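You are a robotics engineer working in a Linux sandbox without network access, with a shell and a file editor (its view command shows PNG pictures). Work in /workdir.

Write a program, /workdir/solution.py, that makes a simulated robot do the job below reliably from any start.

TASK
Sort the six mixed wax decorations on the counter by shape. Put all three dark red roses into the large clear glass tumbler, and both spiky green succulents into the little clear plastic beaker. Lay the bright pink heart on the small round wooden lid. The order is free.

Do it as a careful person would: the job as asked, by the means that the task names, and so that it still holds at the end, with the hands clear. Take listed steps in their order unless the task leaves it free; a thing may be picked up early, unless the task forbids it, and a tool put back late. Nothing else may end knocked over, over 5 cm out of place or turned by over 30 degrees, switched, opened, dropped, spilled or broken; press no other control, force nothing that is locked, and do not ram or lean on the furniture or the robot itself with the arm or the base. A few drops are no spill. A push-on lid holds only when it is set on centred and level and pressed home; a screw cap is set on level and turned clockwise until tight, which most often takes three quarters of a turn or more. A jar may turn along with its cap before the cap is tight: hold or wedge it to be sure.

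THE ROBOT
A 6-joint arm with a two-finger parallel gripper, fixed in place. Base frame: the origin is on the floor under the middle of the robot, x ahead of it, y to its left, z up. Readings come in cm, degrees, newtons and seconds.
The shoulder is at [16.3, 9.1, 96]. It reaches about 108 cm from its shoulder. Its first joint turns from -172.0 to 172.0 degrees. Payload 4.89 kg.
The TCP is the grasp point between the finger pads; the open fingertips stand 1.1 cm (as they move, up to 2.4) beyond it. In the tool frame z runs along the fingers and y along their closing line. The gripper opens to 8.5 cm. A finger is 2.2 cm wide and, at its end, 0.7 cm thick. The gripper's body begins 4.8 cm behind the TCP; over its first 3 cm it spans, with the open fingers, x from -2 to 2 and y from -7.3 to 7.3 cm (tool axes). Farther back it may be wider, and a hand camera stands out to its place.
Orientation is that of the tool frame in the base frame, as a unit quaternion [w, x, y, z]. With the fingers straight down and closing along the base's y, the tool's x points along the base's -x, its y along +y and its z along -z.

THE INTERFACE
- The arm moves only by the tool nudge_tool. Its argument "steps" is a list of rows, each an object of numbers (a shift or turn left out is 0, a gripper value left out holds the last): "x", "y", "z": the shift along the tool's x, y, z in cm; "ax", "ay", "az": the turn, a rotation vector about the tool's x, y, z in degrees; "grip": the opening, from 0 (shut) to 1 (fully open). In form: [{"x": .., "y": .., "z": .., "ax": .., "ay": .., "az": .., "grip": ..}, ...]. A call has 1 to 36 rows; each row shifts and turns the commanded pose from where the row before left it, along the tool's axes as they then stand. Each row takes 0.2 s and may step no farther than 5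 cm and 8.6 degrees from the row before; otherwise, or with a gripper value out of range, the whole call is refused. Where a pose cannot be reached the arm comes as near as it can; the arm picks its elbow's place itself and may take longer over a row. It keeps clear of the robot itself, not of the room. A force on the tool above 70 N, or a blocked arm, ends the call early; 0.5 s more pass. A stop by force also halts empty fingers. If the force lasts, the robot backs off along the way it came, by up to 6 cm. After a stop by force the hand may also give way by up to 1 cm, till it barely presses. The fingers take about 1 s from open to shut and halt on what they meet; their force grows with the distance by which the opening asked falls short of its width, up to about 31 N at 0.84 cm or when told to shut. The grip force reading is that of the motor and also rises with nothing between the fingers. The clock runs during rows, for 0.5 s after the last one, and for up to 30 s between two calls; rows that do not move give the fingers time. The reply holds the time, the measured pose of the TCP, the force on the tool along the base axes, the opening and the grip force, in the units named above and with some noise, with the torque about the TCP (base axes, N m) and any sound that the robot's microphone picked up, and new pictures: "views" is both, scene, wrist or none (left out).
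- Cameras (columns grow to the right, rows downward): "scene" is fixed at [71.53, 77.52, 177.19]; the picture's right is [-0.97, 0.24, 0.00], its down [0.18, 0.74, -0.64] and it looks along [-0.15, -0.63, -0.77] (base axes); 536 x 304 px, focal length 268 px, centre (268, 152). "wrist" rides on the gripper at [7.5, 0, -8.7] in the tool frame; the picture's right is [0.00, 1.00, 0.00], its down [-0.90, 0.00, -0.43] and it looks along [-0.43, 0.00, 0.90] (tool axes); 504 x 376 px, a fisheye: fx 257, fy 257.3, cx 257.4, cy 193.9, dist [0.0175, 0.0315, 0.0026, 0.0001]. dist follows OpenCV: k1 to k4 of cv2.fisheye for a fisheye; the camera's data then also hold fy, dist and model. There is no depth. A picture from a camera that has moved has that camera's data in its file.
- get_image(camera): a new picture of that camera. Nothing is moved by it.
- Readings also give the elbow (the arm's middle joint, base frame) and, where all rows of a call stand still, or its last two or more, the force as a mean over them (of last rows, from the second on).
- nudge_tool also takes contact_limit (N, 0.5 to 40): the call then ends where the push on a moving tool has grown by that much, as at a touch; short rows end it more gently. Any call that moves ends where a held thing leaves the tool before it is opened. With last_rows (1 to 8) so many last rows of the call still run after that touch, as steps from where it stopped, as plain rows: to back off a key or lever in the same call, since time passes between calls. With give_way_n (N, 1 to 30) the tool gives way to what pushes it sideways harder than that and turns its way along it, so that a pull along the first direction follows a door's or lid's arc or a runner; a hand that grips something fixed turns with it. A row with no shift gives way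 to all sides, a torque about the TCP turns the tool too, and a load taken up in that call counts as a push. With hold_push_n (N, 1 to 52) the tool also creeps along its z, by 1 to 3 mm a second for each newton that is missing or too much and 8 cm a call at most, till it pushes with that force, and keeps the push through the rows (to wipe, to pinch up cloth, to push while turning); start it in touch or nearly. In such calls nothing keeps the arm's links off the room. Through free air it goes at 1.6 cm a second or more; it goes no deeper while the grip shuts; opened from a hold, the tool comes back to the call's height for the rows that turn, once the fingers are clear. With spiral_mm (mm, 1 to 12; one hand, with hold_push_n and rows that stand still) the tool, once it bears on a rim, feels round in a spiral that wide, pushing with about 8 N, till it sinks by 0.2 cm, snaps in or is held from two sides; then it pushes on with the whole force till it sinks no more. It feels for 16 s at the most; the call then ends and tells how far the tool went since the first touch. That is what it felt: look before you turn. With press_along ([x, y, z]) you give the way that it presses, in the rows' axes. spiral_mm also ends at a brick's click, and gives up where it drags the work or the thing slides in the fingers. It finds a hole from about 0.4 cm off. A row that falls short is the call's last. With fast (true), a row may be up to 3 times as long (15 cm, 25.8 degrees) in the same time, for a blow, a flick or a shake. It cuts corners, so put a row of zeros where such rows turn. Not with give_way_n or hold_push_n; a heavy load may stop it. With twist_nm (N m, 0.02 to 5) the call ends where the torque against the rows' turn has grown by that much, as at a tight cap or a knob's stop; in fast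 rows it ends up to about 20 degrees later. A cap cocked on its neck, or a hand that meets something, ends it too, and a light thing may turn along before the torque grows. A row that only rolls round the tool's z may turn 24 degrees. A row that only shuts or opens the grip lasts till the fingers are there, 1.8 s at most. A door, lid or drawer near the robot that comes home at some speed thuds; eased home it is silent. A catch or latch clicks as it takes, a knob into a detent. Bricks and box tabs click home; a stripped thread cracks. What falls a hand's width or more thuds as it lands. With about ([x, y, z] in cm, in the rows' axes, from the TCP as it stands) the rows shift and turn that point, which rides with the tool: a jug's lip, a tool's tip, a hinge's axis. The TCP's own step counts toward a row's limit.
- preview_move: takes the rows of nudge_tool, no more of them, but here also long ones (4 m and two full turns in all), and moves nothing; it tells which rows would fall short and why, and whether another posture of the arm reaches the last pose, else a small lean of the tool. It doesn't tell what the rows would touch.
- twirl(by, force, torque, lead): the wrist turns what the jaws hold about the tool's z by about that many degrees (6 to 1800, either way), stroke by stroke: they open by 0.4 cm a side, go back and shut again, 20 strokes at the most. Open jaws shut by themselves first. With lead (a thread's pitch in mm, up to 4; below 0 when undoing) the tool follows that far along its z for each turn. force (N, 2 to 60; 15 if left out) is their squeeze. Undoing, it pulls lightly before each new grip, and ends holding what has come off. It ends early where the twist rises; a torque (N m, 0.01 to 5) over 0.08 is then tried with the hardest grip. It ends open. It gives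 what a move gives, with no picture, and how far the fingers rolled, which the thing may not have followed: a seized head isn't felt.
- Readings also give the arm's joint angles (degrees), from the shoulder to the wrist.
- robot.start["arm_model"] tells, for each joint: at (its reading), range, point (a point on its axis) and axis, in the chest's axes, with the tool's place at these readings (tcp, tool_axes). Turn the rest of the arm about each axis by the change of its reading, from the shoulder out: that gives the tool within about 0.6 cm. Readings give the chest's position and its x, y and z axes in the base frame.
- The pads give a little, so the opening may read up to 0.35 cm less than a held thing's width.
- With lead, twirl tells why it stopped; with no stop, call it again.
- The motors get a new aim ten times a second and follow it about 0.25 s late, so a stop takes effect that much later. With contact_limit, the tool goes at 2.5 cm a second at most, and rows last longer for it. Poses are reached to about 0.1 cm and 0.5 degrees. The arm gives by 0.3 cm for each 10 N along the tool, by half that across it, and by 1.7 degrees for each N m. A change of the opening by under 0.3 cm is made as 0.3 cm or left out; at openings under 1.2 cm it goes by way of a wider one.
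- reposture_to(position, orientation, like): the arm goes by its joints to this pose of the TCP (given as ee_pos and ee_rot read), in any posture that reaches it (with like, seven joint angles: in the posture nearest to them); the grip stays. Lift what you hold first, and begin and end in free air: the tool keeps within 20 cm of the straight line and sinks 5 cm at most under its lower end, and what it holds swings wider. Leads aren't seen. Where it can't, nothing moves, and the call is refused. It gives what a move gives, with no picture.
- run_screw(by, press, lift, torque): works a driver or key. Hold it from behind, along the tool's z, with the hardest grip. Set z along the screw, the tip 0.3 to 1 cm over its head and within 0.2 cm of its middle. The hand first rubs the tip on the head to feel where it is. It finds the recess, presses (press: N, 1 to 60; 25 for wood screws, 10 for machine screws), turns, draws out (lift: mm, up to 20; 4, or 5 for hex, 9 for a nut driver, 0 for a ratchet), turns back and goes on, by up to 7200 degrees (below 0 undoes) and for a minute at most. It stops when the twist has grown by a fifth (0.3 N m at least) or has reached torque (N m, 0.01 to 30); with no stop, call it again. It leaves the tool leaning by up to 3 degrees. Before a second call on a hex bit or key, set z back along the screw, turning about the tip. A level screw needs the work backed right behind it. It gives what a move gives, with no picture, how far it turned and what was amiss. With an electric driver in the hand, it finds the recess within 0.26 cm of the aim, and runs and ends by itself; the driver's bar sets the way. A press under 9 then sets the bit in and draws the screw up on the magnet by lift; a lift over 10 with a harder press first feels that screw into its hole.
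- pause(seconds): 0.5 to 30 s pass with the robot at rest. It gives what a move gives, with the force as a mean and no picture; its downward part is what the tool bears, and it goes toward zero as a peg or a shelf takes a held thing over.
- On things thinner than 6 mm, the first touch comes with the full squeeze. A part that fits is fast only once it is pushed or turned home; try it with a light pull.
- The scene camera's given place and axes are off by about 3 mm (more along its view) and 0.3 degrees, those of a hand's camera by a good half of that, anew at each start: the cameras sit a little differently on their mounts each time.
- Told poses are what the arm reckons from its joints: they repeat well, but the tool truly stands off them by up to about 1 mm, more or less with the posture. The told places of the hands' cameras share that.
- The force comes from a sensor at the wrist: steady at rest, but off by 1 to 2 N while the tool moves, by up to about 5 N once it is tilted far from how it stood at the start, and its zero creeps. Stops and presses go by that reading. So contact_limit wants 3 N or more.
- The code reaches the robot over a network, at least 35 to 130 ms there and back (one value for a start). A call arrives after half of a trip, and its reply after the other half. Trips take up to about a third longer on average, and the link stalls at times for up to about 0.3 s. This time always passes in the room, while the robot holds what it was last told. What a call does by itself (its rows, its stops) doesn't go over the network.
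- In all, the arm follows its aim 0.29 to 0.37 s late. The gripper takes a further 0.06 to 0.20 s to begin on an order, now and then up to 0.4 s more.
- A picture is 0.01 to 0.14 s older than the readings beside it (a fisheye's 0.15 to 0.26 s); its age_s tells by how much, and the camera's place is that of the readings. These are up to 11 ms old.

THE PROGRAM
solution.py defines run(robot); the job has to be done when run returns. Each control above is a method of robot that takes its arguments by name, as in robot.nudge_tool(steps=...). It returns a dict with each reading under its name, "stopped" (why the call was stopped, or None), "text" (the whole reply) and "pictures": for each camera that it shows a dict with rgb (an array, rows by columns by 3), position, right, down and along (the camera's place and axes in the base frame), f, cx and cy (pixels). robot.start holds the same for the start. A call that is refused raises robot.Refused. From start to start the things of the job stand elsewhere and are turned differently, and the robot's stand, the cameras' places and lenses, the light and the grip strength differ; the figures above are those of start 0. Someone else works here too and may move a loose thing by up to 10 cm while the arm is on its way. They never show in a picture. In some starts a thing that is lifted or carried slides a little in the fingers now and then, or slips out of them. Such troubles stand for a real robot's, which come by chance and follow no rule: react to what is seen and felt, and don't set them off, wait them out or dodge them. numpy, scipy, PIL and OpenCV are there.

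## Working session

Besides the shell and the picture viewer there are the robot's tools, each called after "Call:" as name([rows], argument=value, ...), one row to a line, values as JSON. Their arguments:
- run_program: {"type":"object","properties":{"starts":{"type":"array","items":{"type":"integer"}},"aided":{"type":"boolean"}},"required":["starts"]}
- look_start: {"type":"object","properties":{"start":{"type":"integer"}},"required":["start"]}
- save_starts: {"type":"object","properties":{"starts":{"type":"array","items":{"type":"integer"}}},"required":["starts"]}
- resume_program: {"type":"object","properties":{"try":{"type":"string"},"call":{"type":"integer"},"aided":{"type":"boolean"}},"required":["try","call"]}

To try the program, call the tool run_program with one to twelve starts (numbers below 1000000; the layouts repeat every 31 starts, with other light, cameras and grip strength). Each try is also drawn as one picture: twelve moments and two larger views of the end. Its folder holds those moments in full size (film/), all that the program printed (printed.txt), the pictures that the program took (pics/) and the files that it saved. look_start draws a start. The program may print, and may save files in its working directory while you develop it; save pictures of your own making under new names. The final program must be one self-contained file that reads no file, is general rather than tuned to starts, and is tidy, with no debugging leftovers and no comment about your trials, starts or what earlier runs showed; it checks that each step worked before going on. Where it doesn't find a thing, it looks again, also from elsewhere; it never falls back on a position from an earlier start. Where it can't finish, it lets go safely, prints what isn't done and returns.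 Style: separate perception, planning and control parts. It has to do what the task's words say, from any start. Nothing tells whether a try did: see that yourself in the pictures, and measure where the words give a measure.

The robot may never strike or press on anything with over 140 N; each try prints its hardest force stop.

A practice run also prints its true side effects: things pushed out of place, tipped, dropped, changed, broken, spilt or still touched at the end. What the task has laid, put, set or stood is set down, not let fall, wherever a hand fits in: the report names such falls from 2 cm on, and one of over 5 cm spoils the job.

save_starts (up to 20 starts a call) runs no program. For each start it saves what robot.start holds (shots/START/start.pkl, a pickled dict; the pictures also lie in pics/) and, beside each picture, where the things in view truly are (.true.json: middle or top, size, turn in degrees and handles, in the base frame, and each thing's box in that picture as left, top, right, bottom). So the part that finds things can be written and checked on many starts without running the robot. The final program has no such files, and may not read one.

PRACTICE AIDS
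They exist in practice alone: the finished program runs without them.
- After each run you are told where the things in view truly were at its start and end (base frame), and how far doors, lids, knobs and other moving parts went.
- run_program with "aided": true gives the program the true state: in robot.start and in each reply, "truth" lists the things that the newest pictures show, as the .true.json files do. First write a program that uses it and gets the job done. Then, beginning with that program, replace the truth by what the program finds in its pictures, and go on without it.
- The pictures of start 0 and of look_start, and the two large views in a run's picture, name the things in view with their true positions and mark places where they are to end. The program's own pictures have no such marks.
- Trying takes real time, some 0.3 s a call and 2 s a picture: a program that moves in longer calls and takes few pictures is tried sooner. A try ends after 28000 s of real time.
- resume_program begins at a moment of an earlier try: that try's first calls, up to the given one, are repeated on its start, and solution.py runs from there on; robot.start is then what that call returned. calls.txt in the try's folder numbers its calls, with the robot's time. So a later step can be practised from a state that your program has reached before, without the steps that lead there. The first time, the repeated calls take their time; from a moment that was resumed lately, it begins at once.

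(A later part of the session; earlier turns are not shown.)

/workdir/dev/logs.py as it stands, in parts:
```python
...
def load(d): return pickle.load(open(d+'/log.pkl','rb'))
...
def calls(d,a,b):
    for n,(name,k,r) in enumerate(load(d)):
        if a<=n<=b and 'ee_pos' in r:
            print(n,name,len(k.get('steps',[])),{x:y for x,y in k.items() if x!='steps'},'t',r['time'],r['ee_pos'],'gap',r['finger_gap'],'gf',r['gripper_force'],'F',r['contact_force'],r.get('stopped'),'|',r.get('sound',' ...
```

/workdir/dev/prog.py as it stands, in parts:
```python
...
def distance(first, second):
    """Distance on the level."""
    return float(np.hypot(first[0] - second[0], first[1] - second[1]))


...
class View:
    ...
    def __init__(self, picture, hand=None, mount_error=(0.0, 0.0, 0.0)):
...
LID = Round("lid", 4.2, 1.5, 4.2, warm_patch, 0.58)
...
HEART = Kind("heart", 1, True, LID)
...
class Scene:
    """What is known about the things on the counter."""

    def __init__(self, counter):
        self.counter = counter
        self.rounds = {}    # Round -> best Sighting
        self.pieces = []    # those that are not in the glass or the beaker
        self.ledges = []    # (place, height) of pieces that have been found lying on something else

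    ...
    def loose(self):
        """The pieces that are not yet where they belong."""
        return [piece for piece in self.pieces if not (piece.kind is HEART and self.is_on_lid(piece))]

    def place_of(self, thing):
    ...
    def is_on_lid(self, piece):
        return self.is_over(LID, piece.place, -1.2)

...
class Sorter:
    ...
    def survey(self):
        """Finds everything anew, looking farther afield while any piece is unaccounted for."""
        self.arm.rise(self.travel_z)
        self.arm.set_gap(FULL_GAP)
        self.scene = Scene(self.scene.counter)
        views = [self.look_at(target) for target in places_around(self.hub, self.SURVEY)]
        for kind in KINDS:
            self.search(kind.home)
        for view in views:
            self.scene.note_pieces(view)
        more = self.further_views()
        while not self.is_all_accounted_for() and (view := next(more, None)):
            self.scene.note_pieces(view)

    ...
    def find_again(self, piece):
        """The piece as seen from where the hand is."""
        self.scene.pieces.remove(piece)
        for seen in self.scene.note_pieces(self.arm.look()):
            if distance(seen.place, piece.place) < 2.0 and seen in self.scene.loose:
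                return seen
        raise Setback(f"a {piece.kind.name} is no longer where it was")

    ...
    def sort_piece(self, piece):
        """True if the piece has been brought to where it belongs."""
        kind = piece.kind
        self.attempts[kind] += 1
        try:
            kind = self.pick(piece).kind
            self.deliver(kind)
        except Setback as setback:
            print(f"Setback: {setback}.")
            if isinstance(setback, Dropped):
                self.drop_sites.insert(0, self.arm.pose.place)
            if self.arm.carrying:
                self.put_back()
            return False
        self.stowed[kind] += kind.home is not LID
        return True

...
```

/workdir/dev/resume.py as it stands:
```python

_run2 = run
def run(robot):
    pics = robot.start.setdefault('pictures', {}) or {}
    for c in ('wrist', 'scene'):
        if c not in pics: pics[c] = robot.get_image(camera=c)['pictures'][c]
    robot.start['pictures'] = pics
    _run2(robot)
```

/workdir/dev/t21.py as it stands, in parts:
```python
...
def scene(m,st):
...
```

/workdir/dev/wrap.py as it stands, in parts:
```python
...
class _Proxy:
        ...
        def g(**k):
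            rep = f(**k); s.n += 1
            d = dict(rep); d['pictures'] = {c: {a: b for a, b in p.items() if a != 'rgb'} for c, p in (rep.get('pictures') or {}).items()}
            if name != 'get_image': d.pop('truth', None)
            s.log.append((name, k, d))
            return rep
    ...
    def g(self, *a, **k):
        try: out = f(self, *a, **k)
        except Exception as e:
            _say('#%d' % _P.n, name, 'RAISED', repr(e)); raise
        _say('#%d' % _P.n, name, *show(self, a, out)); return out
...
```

```bash
cd /workdir; grep -E " (lower|deliver|pick|survey) " runs/022_start1011/trace.txt | cut -c1-190; python3 - <<'E'
import sys; sys.path.insert(0,'/workdir/dev')
import logs
for n,(name,k,r) in enumerate(logs.load('/workdir/runs/022_start1011')):
    if 'held thing left' in (r.get('stopped') or ''): logs.calls('/workdir/runs/022_start1011',n-3,n); print('thud' in r['text'])
E
```

```text
#9 survey [('ros', [67.7, 30.0], 2.9, -0.99), ('ros', [78.4, 34.4], 2.3, -0.89), ('suc', [72.7, 30.4], 3.1, -0.99), ('ros', [77.6, 27.9], 2.4, -1.09), ('suc', [77.5, 10.4], 3.3, -0.67), ('he
#25 pick heart counter 90.94 tip 91.99 t 124.2 at [70.98 35.49 94.41] tw 40 ln 0 gap 2.28 gf 17.0 F [0.16, -0.23, 0.3]
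#28 deliver RAISED Dropped('the piece slipped out of the fingers')
#54 survey [('ros', [67.6, 30.0], 2.9, -1.0), ('ros', [78.4, 34.4], 2.3, -0.9), ('suc', [72.7, 30.4], 3.1, -0.93), ('ros', [77.5, 27.9], 2.4, -1.07), ('suc', [77.5, 10.5], 3.3, -0.68), ('hea
#66 pick succulent counter 90.94 tip 92.01 t 202.3 at [72.57 30.28 94.36] tw 0 ln 0 gap 3.25 gf 16.9 F [-0.02, -0.17, 0.21]
#74 lower beaker False tip 97.48
#81 lower beaker True tip 97.52
#85 deliver succulent t 231.5 at [ 80.56   8.37 105.91] tw 0 ln 0 gap 3.76 gf 0.1 F [-0.12, -0.36, -0.06]
#100 pick rose counter 90.94 tip 91.99 t 260.8 at [78.48 34.37 94.42] tw -0 ln 0 gap 2.24 gf 14.4 F [0.4, -0.1, 0.25]
#109 lower glass True tip 96.15
#113 deliver rose t 281.4 at [ 72.9    1.11 106.03] tw -0 ln -0 gap 2.72 gf 0.0 F [0.13, -0.09, -0.06]
#129 pick succulent counter 90.94 tip 91.01 t 309.9 at [77.44 10.05 93.38] tw -39 ln -0 gap 3.16 gf 17.3 F [0.47, -0.18, 0.1]
#137 lower beaker True tip 97.52
#141 deliver succulent t 327.0 at [ 80.89   8.12 105.97] tw -0 ln -0 gap 3.64 gf 0.1 F [0.17, -0.13, 0.15]
#154 pick rose counter 90.94 tip 91.98 t 352.7 at [77.52 27.98 94.4 ] tw 0 ln -0 gap 2.24 gf 12.2 F [0.35, -0.21, 0.28]
#163 lower glass True tip 96.21
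#167 deliver rose t 372.9 at [ 71.12   1.06 105.95] tw -0 ln -0 gap 2.72 gf 0.1 F [0.46, -0.14, -0.17]
#181 pick rose counter 90.94 tip 91.99 t 399.3 at [67.55 30.04 94.39] tw 0 ln -0 gap 2.72 gf 11.4 F [0.26, -0.44, 0.07]
#190 lower glass True tip 96.21
#194 deliver rose t 420.1 at [ 72.09   1.04 105.94] tw 0 ln -0 gap 3.16 gf 0.0 F [0.44, -0.4, 0.09]
#202 survey [('hea', [75.9, 44.3], 2.2, -0.61)] {'succulent': 2, 'rose': 3}
24 nudge_tool 1 {} t 122.7 [70.98, 35.49, 94.41] gap 2.36 gf 0.2 F [0.4, -0.3, 0.3] None | 
25 nudge_tool 1 {} t 124.2 [70.98, 35.49, 94.41] gap 2.28 gf 17.0 F [0.2, -0.1, 0.3] None | 
26 nudge_tool 6 {} t 126.1 [70.92, 35.41, 105.99] gap 2.28 gf 17.5 F [-0.3, -0.2, -0.1] None | 
27 nudge_tool 11 {} t 128.4 [75.53, 46.03, 105.89] gap 2.28 gf 0.9 F [-0.4, 0.0, 0.1] stopped in row 10: the held thing left the tool; the commanded pose is now the measured one | 
True
```

```bash
cd /workdir; python3 - <<'E'
p='/workdir/dev/prog.py'; s=open(p).read()
def rep(a,b):
    global s
    assert s.count(a)==1,(s.count(a),a); s=s.replace(a,b)
rep('''    def __init__(self, counter):
        self.counter = counter
''','''    def __init__(self, counter, heart_is_laid=False):
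        self.counter = counter
        self.heart_is_laid = heart_is_laid      # it has been set down, and has not just fallen where it lies
''')
rep('''        """The pieces that are not yet where they belong."""
        return [piece for piece in self.pieces if not (piece.kind is HEART and self.is_on_lid(piece))]
''','''        """The pieces that have yet to be put where they belong."""
        return [piece for piece in self.pieces
                if not (piece.kind is HEART and self.heart_is_laid and self.is_on_lid(piece))]
''')
rep("        self.scene = Scene(self.scene.counter)\n","        self.scene = Scene(self.scene.counter, self.scene.heart_is_laid)\n")
rep('''        self.scene.pieces.remove(piece)
        return piece
''','''        self.scene.pieces.remove(piece)
        if piece.kind is HEART:
            self.scene.heart_is_laid = False
        return piece
''')
rep('''        self.stowed[kind] += kind.home is not LID
''','''        if kind is HEART:
            self.scene.heart_is_laid = True
        else:
            self.stowed[kind] += 1
''')
open(p,'w').write(s)
E
awk 'length>120{print FILENAME": "FNR}' dev/prog.py; cp dev/prog.py dev/prog_v9.py; cat dev/prog.py dev/wrap.py dev/resume.py > solution.py; sed -n 60,68p runs/022_start1011/calls.txt; wc -l runs/022_start1011/calls.txt
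```

```text
60 121.2 s nudge_tool
61 122.7 s nudge_tool
62 124.2 s nudge_tool
63 126.1 s nudge_tool
64 128.4 s nudge_tool
65 129.3 s nudge_tool
66 131.4 s nudge_tool
67 133.9 s nudge_tool
68 136.0 s nudge_tool
239 runs/022_start1011/calls.txt
```

Call:
resume_program(try="022_start1011", call=68, aided=true)

```text
start 1011: the program ran to its end; ended at 460 s after 186 calls; force stops 0; side effects: wax heart was dropped, not set down; picture: runs/023_start1011/film.png
truly, at the start (base frame, cm): wax rose middle [67.4, 30.0, 93.0], turned -90.0 degrees; candle glass middle [71.9, 1.1, 95.6], turned -5.0 degrees; wax rose middle [77.4, 28.0, 93.0], turned -171.0 degrees; wax rose middle [78.3, 34.4, 92.9], turned 102.0 degrees; wax succulent middle [70.7, 24.4, 93.2], turned -90.0 degrees; plastic beaker middle [79.1, 11.0, 94.2], turned 142.0 degrees; wax succulent middle [72.4, 30.3, 93.1], turned 105.0 degrees; wax heart middle [70.7, 35.6, 92.7], turned -90.0 degrees; wooden candle lid middle [75.3, 46.3, 91.7], turned 64.0 degrees
truly, at the end (base frame, cm): wax rose middle [71.6, -0.2, 93.4], turned -115.0 degrees; candle glass middle [71.9, 1.1, 95.6], turned -5.0 degrees; wax rose middle [70.0, 1.9, 93.3], turned 165.0 degrees; wax succulent middle [80.3, 8.1, 94.9], turned 114.0 degrees; plastic beaker middle [80.7, 8.1, 94.2], turned 159.0 degrees; wax succulent middle [80.5, 8.1, 92.5], turned 96.0 degrees; wax heart middle [75.6, 46.2, 93.2], turned -124.0 degrees; wooden candle lid middle [75.3, 46.3, 91.7], turned 64.0 degrees; number two cork trivet middle [73.9, 30.0, 91.5], turned -90.0 degrees
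truly, parts that move: top wax counter drawer slides from 0 (shut) to 475 (open) mm: 0 at the start, 0 to 0 on the way, 0 at the end
All six decorations are sorted.
```

```bash
cd /workdir; grep -nE "heart|lid" runs/023_start1011/trace.txt | grep -vE "look_at|survey" | cut -c1-170; cat > dev/slips.py <<'E'
import sys,glob; sys.path.insert(0,'/workdir/dev')
import logs,numpy as np,prog
for d in sorted(sum((glob.glob('/workdir/runs/'+p) for p in sys.argv[1:]),[])):
    try: L=logs.load(d)
    except Exception: continue
    R=[(n,k,r) for n,(name,k,r) in enumerate(L) if 'ee_pos' in r]
    for i,(n,k,r) in enumerate(R):
        if 'held thing left' in (r.get('stopped') or '') and 'grip' not in k['steps'][0]:
            j=max(a for a in range(i) if 'steps' in R[a][1] and 'grip' in R[a][1]['steps'][0]); g=R[j]
            p=R[i-1][2]
            print(d[14:],'#%d'%n,'asked %.2f'%(g[1]['steps'][0]['grip']*8.5),'held',g[2]['finger_gap'],g[2]['gripper_force'],'before',p['finger_gap'],p['gripper_force'],'after',r['finger_gap'],r['gripper_force'],'z %.0f'%r['ee_pos'][2],'dt %.1f'%(r['time']-g[2]['time']),'way %.0f'%prog.distance(r['ee_pos'],g[2]['ee_pos']),r['stopped'][11:17],'/',len(k['steps']),'thud' if 'thud' in r['text'] else '')
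E
python3 dev/slips.py '01[4-9]_*' '02[12]_*'
```

```text
12:#16 hover_over heart [75.88 45.57] 2.3 merit 1.2 light -0.58
18:#23 pick heart counter 91.0 tip 92.56 t 182.1 at [75.85 45.54 94.98] tw 0 ln 0 gap 2.28 gf 19.2 F [0.06, -0.27, 0.1]
19:#26 pinpoint lid score 0.84 off 0.17 [75.66 46.26]
20:#26 find_below lid True [75.66 46.26] t 185.7 at [ 75.58  46.18 106.02] tw -0 ln -0 gap 2.28 gf 19.0 F [-0.04, -0.48, 0.11]
22:#28 pinpoint lid score 0.86 off 0.29 [75.42 46.1 ]
23:#28 pinpoint lid score 0.86 off 0.29 [75.42 46.1 ]
25:#31 pinpoint lid score 0.86 off 0.34 [75.34 46.14]
26:#31 pinpoint lid score 0.86 off 0.34 [75.34 46.14]
28:#33 lower lid True tip 92.65
30:#37 deliver heart t 205.0 at [ 75.61  46.23 106.04] tw -0 ln 0 gap 3.28 gf 0.3 F [0.14, -0.33, 0.14]
014_start12 #75 asked 2.75 held 3.04 19.0 before 3.04 19.0 after 2.73 0.0 z 106 dt 1.9 way 0 row 6: / 6 thud
014_start12 #149 asked 2.06 held 2.31 6.8 before 2.31 6.4 after 2.03 0.1 z 106 dt 4.2 way 28 row 8: / 13 thud
014_start13 #53 asked 2.86 held 3.19 18.2 before 3.19 17.6 after 2.75 0.1 z 106 dt 3.9 way 21 row 7: / 9 thud
014_start13 #124 asked 3.01 held 3.23 18.0 before 3.23 17.5 after 2.96 0.0 z 106 dt 5.9 way 9 row 17 / 20 
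015_start64 #52 asked 3.03 held 4.0 0.0 before 3.23 36.6 after 3.07 0.2 z 98 dt 2.4 way 0 row 2: / 6 
015_start64 #102 asked 2.87 held 3.2 18.5 before 3.2 18.5 after 2.85 0.1 z 106 dt 1.2 way 0 row 5: / 6 
015_start84 #75 asked 3.18 held 3.4 33.2 before 3.4 33.2 after 3.21 0.0 z 98 dt 0.9 way 0 row 2: / 6 
015_start84 #98 asked 3.18 held 3.35 32.3 before 3.35 32.3 after 3.4 15.1 z 98 dt 0.8 way 0 row 1: / 6 
016_start1 #159 asked 2.90 held 3.08 12.0 before 3.08 12.0 after 2.84 0.1 z 106 dt 1.7 way 0 row 7: / 7 thud
016_start14 #205 asked 2.03 held 2.43 18.5 before 2.43 18.5 after 2.0 0.0 z 106 dt 1.6 way 0 row 7: / 7 thud
017_start14 #194 asked 2.04 held 2.37 17.1 before 2.32 17.1 after 2.03 0.0 z 106 dt 12.2 way 40 row 10 / 15 thud
017_start25 #85 asked 2.79 held 3.12 18.1 before 3.12 18.1 after 2.68 0.3 z 106 dt 1.3 way 0 row 5: / 6 
017_start26 #139 asked 2.87 held 3.13 17.5 before 3.13 17.5 after 2.84 0.0 z 106 dt 7.6 way 5 row 24 / 24 thud
017_start29 #65 asked 3.06 held 3.29 18.4 before 3.29 19.1 after 3.04 0.1 z 106 dt 3.3 way 12 row 4: / 15 
017_start29 #89 asked 3.07 held 3.29 18.7 before 3.29 18.5 after 3.04 0.0 z 106 dt 5.3 way 8 row 14 / 14 thud
018_start29 #25 asked 3.07 held 3.36 18.9 before 3.36 18.9 after 2.99 0.0 z 106 dt 1.3 way 0 row 5: / 6 
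018_start29 #151 asked 1.90 held 2.23 12.2 before 2.23 13.0 after 1.89 0.1 z 106 dt 4.5 way 25 row 7: / 10 thud
019_start101 #120 asked 2.04 held 2.31 4.7 before 2.31 4.7 after 2.07 0.0 z 106 dt 1.9 way 0 row 6: / 6 thud
019_start102 #74 asked 2.37 held 2.49 24.9 before 2.49 24.9 after 2.35 0.0 z 100 dt 1.1 way 0 row 2: / 6 
019_start120 #80 asked 3.12 held 3.33 23.4 before 3.33 23.4 after 3.55 0.6 z 106 dt 1.8 way 0 row 6: / 6 thud
019_start120 #161 asked 2.05 held 2.21 21.7 before 2.21 21.7 after 2.05 0.0 z 98 dt 0.8 way 0 row 1: / 6 
019_start121 #154 asked 2.44 held 2.77 11.9 before 2.77 12.4 after 2.33 0.1 z 106 dt 3.6 way 16 row 5: / 15 thud
022_start1011 #27 asked 2.08 held 2.28 17.0 before 2.28 17.5 after 2.28 0.9 z 106 dt 4.2 way 11 row 10 / 11 thud
```

```bash
cd /workdir && ls && ls dev && wc -l dev/prog.py && sed -n 1,420p dev/prog.py
```

```text
dev
pics
runs
shots
solution.py
start0
base.py
build.sh
cam.py
data.py
droptest.py
feat.pkl
feat.py
grips.py
held.py
logs.py
mont.py
o.png
perc.py
prog.py
prog_v1.py
prog_v2.py
prog_v3.py
prog_v4.py
prog_v5.py
prog_v6.py
prog_v7.py
prog_v8.py
prog_v9.py
raw.py
resume.py
slips.py
summ.py
t1.py
t10.py
t11.py
t12.py
t13.py
t14.py
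t2.py
t20.py
t21.py
t22.py
t23.py
t24.py
t25.py
t26.py
t3.py
t4.py
t5.py
t6.py
t7.py
t8.py
t9.py
wrap.py
1150 dev/prog.py
"""Sorts wax decorations by shape: roses into the glass, succulents into the beaker, the heart onto the lid.

Lengths are in cm, angles in degrees and forces in N. A "place" is an (x, y) pair in the base frame.
"""
from collections import Counter
from contextlib import suppress
from dataclasses import dataclass, replace
from itertools import product
from typing import Callable, NamedTuple, Optional

import cv2
import numpy as np
from scipy import ndimage
from scipy.spatial.transform import Rotation


# ======================================================================================================
# The robot's build
# ======================================================================================================

SHOULDER = np.array([6.0, 0.0, 96.0])   # on the axis of the first joint
ARM_SPAN = 80.3                         # upper arm and forearm, nearly stretched
WRIST_ASIDE, WRIST_LINK, TOOL_LENGTH = 13.4, 10.0, 24.2
HAND_CAMERA = np.array([7.5, 0.0, -8.7])    # in the tool frame
FULL_GAP = 8.5
FINGER_HALF_WIDTH, FINGER_THICKNESS, KNUCKLE_BEHIND_TIP = 1.1, 1.4, 4.2


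def tip_length(gap):
    """How far the fingertips stand beyond the TCP; the fingers swing forward as they close."""
    return 5.75 * np.cos(np.arcsin((gap / 2 - 0.57) / 5.75)) - 3.3


def box(xs, ys, zs):
    """Points over a box that is given by its bounds."""
    return np.array([(x, y, z) for x in np.linspace(*xs, 3) for y in np.linspace(*ys, 3) for z in zs])


def finger_parts(gap):
    """Tip, shank and knuckle of both fingers as convex sets of points in the tool frame."""
    tip, inner = tip_length(gap), gap / 2
    across, knuckle = (-FINGER_HALF_WIDTH, FINGER_HALF_WIDTH), tip - KNUCKLE_BEHIND_TIP
    parts = [box(across, (inner, inner + 0.7), (tip, tip - 0.8)),
             box(across, (inner, inner + FINGER_THICKNESS), (tip - 0.8, knuckle)),
             np.vstack([box(across, (inner, inner + 3.1), (knuckle,)),
                        box((-1.9, 1.9), (inner - 0.3, 6.0), (tip - 8.0,))])]
    return parts + [part * (1, -1, 1) for part in parts]


def hand_points(gap):
    """Points over the fingers, the palm and the hand camera in the tool frame."""
    palm, camera = box((-3.8, 3.8), (-4.5, 4.5), (-8.0,)), box((5.0, 10.0), (-2.5, 2.5), (-6.5,))
    return np.vstack(finger_parts(gap) + [palm, camera])


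def wrap(angle):
    return (angle + 180) % 360 - 180


def heading(angle):
    return np.array([np.cos(np.radians(angle)), np.sin(np.radians(angle))])


def distance(first, second):
    """Distance on the level."""
    return float(np.hypot(first[0] - second[0], first[1] - second[1]))


def bearing(place):
    return float(np.degrees(np.arctan2(place[1] - SHOULDER[1], place[0] - SHOULDER[0])))


# ======================================================================================================
# Perception
# ======================================================================================================

LIGHT, WARM, GREEN = range(3)   # colour channels: log brightness, yellow against blue, green against red


class Hand(NamedTuple):
    position: np.ndarray
    axes: np.ndarray
    gap: float
    carrying: bool


class View:
    """A picture with its camera model; for the hand camera also with the state of the hand."""

    def __init__(self, picture, hand=None, mount_error=(0.0, 0.0, 0.0)):
        self.hand = hand
        self.origin = np.array(picture["position"], float) - (hand.axes @ mount_error if hand else 0)
        self.axes = np.array([picture["right"], picture["down"], picture["along"]], float)
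        self.focal = np.array([picture["f"], picture.get("fy", picture["f"])], float)
        self.centre = np.array([picture["cx"], picture["cy"]], float) - 0.5
        self.fisheye = picture["dist"] if picture.get("model") == "fisheye" else None
        logs = np.log(np.asarray(picture["rgb"], np.float32) + 10)
        red, green, blue = cv2.split(cv2.GaussianBlur(logs, (0, 0), 0.8))
        self.colours = np.dstack([logs.mean(2), (red + green) / 2 - blue, green - red])
        self.clear = self._clear_of_hand() & (np.max(picture["rgb"], axis=2) > 2)

    def _image_radius(self, angle):
        if self.fisheye is None:
            return np.tan(np.minimum(angle, 1.5))
        return angle * (1 + sum(k * angle ** (2 * i + 2) for i, k in enumerate(self.fisheye)))

    def pixels(self, points):
        local = (np.asarray(points, float) - self.origin) @ self.axes.T
        aside = np.maximum(np.linalg.norm(local[..., :2], axis=-1, keepdims=True), 1e-9)
        radius = self._image_radius(np.arctan2(aside, local[..., 2:]))
        return self.centre + self.focal * local[..., :2] * radius / aside

    def rays(self, pixels):
        flat = (np.asarray(pixels, float) - self.centre) / self.focal
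        radius = np.maximum(np.linalg.norm(flat, axis=-1, keepdims=True), 1e-9)
        angles = np.linspace(0, 1.5, 1000)
        angle = np.interp(radius, self._image_radius(angles), angles)
        return np.concatenate([flat / radius * np.sin(angle), np.cos(angle)], -1) @ self.axes

    def point_at(self, ray, z):
        return self.origin + ray * (z - self.origin[2]) / ray[2]

    def _clear_of_hand(self):
        hidden = np.zeros(self.colours.shape[:2], np.uint8)
        if self.hand:
            position, axes, gap, carrying = self.hand
            held = box((-1.7, 1.7), (-gap / 2, gap / 2), (tip_length(gap), 0.0))
            for part in finger_parts(gap) + [held] * carrying:
                outline = self.pixels(position + part @ axes.T).round().astype(np.int32)
                cv2.fillConvexPoly(hidden, cv2.convexHull(outline), 1)
            hidden[int(self.pixels(position + axes[:, 2] * (tip_length(gap) - 5.5))[1]):] = 1
        return cv2.dilate(hidden, np.ones((7, 7), np.uint8)) == 0

    def from_above(self, middle, z, cells, cell):
        """The colours on a square grid in the plane at height z; NaN where it is not seen."""
        steps = np.arange(-cells, cells + 1) * cell
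        x, y = np.meshgrid(middle[0] + steps, middle[1] + steps, indexing="ij")
        where = self.pixels(np.dstack([x, y, np.full_like(x, z)])).astype(np.float32)
        return resample(np.where(self.clear[..., None], self.colours, np.nan), where[..., 1], where[..., 0])


def resample(image, rows, columns):
    return cv2.remap(image, columns, rows, cv2.INTER_LINEAR, borderValue=(np.nan,) * 4)


# Each cue rates a spot on an outline from at(d), the colours d cm outside of it; 1 is a clear match.

def dark_line(at):
    return (np.minimum(at(-0.4), at(0.4)) - at(0))[..., LIGHT] / 0.35


def pale_line(at):
    inner, line, outer = (at(offset) @ np.float32([1, -1.5, 0]) for offset in (-0.25, 0, 0.25))
    return (line - np.maximum(inner, outer)) / 0.1


def pale_patch(at):
    inner, outer = at(-0.4), at(0.5)
    paler = (np.minimum(outer, at(1.1)) - inner)[..., WARM] / 0.04
    change = np.abs(outer - inner)
    return np.minimum(paler, 3 - np.maximum(change[..., LIGHT] / 0.12, change[..., GREEN] / 0.05))


def warm_patch(at):
    return (np.minimum(at(-0.4), at(-1.5)) - at(0.5))[..., WARM] / 0.08


def dark_patch(at):
    return (np.minimum(at(0.5), at(1.2)) - np.maximum(at(-0.7), at(-1.5)))[..., LIGHT] / 0.3


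@dataclass(frozen=True)
class Round:
    """An upright round thing on the counter."""
    name: str
    radius: float                   # at its top
    height: float
    foot: float                     # radius at the counter, if the foot belongs to the outline sought
    cue: Callable
    sure: float                     # outline score from which it counts as found
    sure_below: float = 0.5         # the same when it is right below the hand
    rim_cue: Optional[Callable] = None      # a finer cue that shows only from near
    floor: Optional[float] = None   # height of the inner floor, if it is hollow
    sticks_out: float = 0.0         # how far its contents stand above its top


GLASS = Round("glass", 3.8, 9.1, 0.0, dark_line, 0.42, sure_below=0.4, floor=1.35)
BEAKER = Round("beaker", 2.6, 6.3, 2.0, pale_patch, 0.78, sure_below=0.38, rim_cue=pale_line, floor=0.4)
LID = Round("lid", 4.2, 1.5, 4.2, warm_patch, 0.58)
TRIVET = Round("trivet", 9.5, 1.0, 9.5, warm_patch, 0.55)
WICK_TIN = Round("wick tin", 3.85, 6.0, 0.0, dark_patch, 0.68, floor=0.2, sticks_out=6.2)
ROUNDS = (GLASS, BEAKER, LID, TRIVET, WICK_TIN)


@dataclass(frozen=True)
class Kind:
    name: str
    count: int
    red: bool
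    home: Round


ROSE = Kind("rose", 3, True, GLASS)
SUCCULENT = Kind("succulent", 2, False, BEAKER)
HEART = Kind("heart", 1, True, LID)
KINDS = (ROSE, SUCCULENT, HEART)
PIECE_HEIGHT = 2.4      # of the tallest piece
PIECE_MIDDLE = 0.7      # height of the middle of a piece's outline
HEART_LIGHTNESS = -0.8  # seen from near, the heart is lighter than this and an upright rose is darker


class Sighting(NamedTuple):
    score: float
    place: np.ndarray


def outline_scores(view, thing, cue, counter, middle, reach, cell, least_seen, sides):
    """How well the thing's outline fits the picture, for a square grid of places around `middle`."""
    top, grain = counter + thing.height, min(cell, 0.15)
    cells = int((reach + thing.radius + (8 if thing.foot else 2)) / grain)
    plan = view.from_above(middle, top, cells, grain)
    steps = np.arange(-int(reach / cell), int(reach / cell) + 1, dtype=np.float32) * cell
    centres = np.dstack(np.meshgrid(steps, steps, indexing="ij"))
    shrink = np.float32((view.origin[2] - top) / (view.origin[2] - counter))
    foot_shift = (np.float32(view.origin[:2] - middle) - centres) * (1 - shrink)
    total, seen = np.zeros((2, len(steps), len(steps)), np.float32)
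    for angle in np.arange(sides) * 360 / sides:
        way = np.float32(heading(angle))
        edge = centres + thing.radius * way
        if thing.foot:
            foot_is_outermost = foot_shift @ way + thing.foot * shrink > thing.radius
            edge = np.where(foot_is_outermost[..., None], centres + foot_shift + thing.foot * shrink * way, edge)
        votes = np.tanh(cue(lambda offset: resample(plan, *cv2.split((edge + offset * way) / grain + cells))))
        seen += np.isfinite(votes)
        total += np.nan_to_num(votes)
    return total / np.maximum(seen, least_seen * sides)


def best_of(scores, middle, cell):
    best = np.unravel_index(cv2.GaussianBlur(scores, (0, 0), 0.7).argmax(), scores.shape)
    return Sighting(float(scores[best]), middle + (np.array(best) - len(scores) // 2) * cell)


def find_round(view, thing, counter, middle, reach):
    """Searches a wide area."""
    cell = 0.2 if thing.cue is dark_line else 0.4
    return best_of(outline_scores(view, thing, thing.cue, counter, middle, reach, cell, 0.7, 32), middle, cell)


def pinpoint_round(view, thing, counter, expected, reach, least_seen):
    """The exact place of a thing below the hand, which hides part of it."""
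    outlines = [(thing, thing.cue)] + [(replace(thing, foot=0.0), thing.rim_cue)] * bool(thing.rim_cue)
    sighting = Sighting(0.0, expected)
    for reach, cell in ((reach, 0.12), (0.3, 0.04)):
        scores = [outline_scores(view, shape, cue, counter, sighting.place, reach, cell, least_seen, 64)
                  for shape, cue in outlines]
        sighting = best_of(np.mean(scores, axis=0), sighting.place, cell)
    return sighting


def is_at(view, thing, counter, place):
    """Whether a thing that the hand largely hides is at `place`, and not a little aside."""
    there, nearby = (pinpoint_round(view, thing, counter, place, reach, 0.35) for reach in (0.25, 2.5))
    return there.score > max(0.25, 0.85 * nearby.score)


class Blob(NamedTuple):
    """A patch of a decoration's colour."""
    red: bool
    lightness: float    # log brightness against that of the picture
    ray: np.ndarray
    angle: float        # its diameter as seen from the camera, in radians
    whole: bool         # not cut by the fingers or the picture's edge


def round_parts(mask):
    """The rows and columns of each patch in a mask; a patch with a waist, as of touching pieces, is split there."""
    mask = ndimage.binary_fill_holes(cv2.morphologyEx(np.uint8(mask), cv2.MORPH_CLOSE, np.ones((3, 3))))
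    depths = cv2.distanceTransform(np.uint8(mask), cv2.DIST_L2, 5)
    count, labels = cv2.connectedComponents(np.uint8(mask))
    for label in range(1, count):
        pixels = np.argwhere(labels == label)
        depth = depths[tuple(pixels.T)]
        may_be_core, outside = depth >= 0.6 * depth.max(), []
        while may_be_core.any():
            core = np.argmax(depth * may_be_core)
            away = np.linalg.norm(pixels - pixels[core], axis=1)
            may_be_core &= away > 0.8 * (depth + depth[core])
            outside.append(away - depth[core])
        owner = np.argmin(outside, axis=0)
        yield from (pixels[owner == part].T for part in range(len(outside)))


def find_blobs(view):
    light, warm, green = cv2.split(view.colours)
    daylight = np.percentile(light[view.clear], 70)
    inside = cv2.erode(np.uint8(view.clear), np.ones((3, 3), np.uint8), borderValue=0) > 0
    blobs = []
    for red, mask in ((True, green < -0.6), (False, (green > 0.08) & (1.5 * green + warm > 0.62))):
        for rows, columns in round_parts(mask):
            if len(rows) < 12 or (not red and np.median(warm[rows, columns]) < 0.27):
                continue
            ray = view.rays(np.c_[columns, rows]).mean(0)
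            blobs.append(Blob(red, np.median(light[rows, columns]) - daylight, ray / np.linalg.norm(ray),
                              2 * np.sqrt(len(rows) / np.pi) / view.focal[0], inside[rows, columns].all()))
    return [blob for blob in blobs if blob.ray[2] < -0.3]


def find_trivet(view, counter):
    """The place of the trivet that bears decorations, or None."""
    spots = [view.point_at(blob.ray, counter + TRIVET.height)[:2] for blob in find_blobs(view)]
    sightings = [find_round(view, TRIVET, counter, spot, TRIVET.radius) for spot in spots]
    score, place = max(sightings, key=lambda sighting: sighting.score, default=(0, None))
    return place if score >= TRIVET.sure else None


@dataclass(eq=False)
class Piece:
    kind: Kind
    place: np.ndarray
    base: float         # height of what it lies on
    width: float
    lightness: float
    seen_from: float    # distance of the camera

    @property
    def middle(self):
        return np.append(self.place, self.base + PIECE_MIDDLE)


class Scene:
    """What is known about the things on the counter."""

    def __init__(self, counter, heart_is_laid=False):
        self.counter = counter
        self.heart_is_laid = heart_is_laid      # it has been set down, and has not just fallen where it lies
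        self.rounds = {}    # Round -> best Sighting
        self.pieces = []    # those that are not in the glass or the beaker
        self.ledges = []    # (place, height) of pieces that have been found lying on something else

    @property
    def loose(self):
        """The pieces that have yet to be put where they belong."""
        return [piece for piece in self.pieces
                if not (piece.kind is HEART and self.heart_is_laid and self.is_on_lid(piece))]

    def place_of(self, thing):
        """Where a thing is, or None unless it has been recognised for sure."""
        sighting = self.rounds.get(thing)
        return sighting.place if sighting and sighting.score >= thing.sure else None

    def top_of(self, thing):
        return self.counter + thing.height

    def is_over(self, thing, place, margin=0.0):
        centre = self.place_of(thing)
        return centre is not None and distance(place, centre) < thing.radius + margin

    def is_on_lid(self, piece):
        return self.is_over(LID, piece.place, -1.2)

    def shows_at(self, view, blob, thing):
        """Whether a blob lies in a hollow thing, or on a flat one, as far as this view tells."""
        if thing.floor is None:
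            return self.is_over(thing, view.point_at(blob.ray, self.top_of(thing) + PIECE_MIDDLE))
        heights = self.counter + np.linspace(thing.floor + PIECE_MIDDLE, thing.height - 1, 6)
        return any(self.is_over(thing, view.point_at(blob.ray, z), -0.3) for z in heights)

    def base_under(self, view, blob):
        """The height of what a blob lies on."""
        flats = [self.top_of(thing) for thing in (TRIVET, LID) if self.shows_at(view, blob, thing)]
        ledges = [z for place, z in self.ledges if distance(view.point_at(blob.ray, z + PIECE_MIDDLE), place) < 1.5]
        return max(flats + ledges, default=self.counter)

    def pieces_in(self, view):
        """The pieces that a view shows in full, with all red ones taken for roses."""
        pieces = []
        for blob in find_blobs(view):
            if not blob.whole or any(self.shows_at(view, blob, thing) for thing in (GLASS, BEAKER)):
                continue
            base = self.base_under(view, blob)
            middle = view.point_at(blob.ray, base + PIECE_MIDDLE)
            away = float(np.linalg.norm(middle - view.origin))
            if 1.4 < blob.angle * away < 4.2:
                pieces.append(Piece(ROSE if blob.red else SUCCULENT, middle[:2], base, blob.angle * away + 0.35,
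                                    blob.lightness, away))
        return pieces

    def note_rounds(self, view):
        middle = view.point_at(view.axes[2], self.counter)[:2] / 2 + view.origin[:2] / 2
        for thing in ROUNDS:
            sighting = find_round(view, thing, self.counter, middle, 42)
            if thing not in self.rounds or sighting.score > self.rounds[thing].score:
                self.rounds[thing] = sighting

    def note_pieces(self, view):
        """Takes in the pieces of a view unless they have been seen from nearer; returns those taken in."""
        pieces = self.pieces_in(view)
        for piece in pieces:
            same = [known for known in self.pieces if distance(known.place, piece.place) < 2.0]
            if all(piece.seen_from < known.seen_from + 3 for known in same):
                self.pieces = [known for known in self.pieces if known not in same] + [piece]
        self._single_out_heart()
        return [piece for piece in pieces if piece in self.pieces]

    def _single_out_heart(self):
        """There is one heart: the red piece on the lid, or else the lightest red piece."""
        red = [piece for piece in self.pieces if piece.kind.red]
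        likely = [piece for piece in red if self.is_on_lid(piece) or piece.lightness > HEART_LIGHTNESS]
        heart = max(likely, key=lambda piece: (self.is_on_lid(piece), piece.lightness), default=None)
        for piece in red:
            piece.kind = HEART if piece is heart else ROSE


def triangulate(scene, piece, first, second):
    """The point where the lines of sight to a piece meet, and its width; None unless both views show it."""
    matches = []
    for view in (first, second):
        alike = [seen for seen in scene.pieces_in(view) if seen.kind.red == piece.kind.red]
        if not alike:
```

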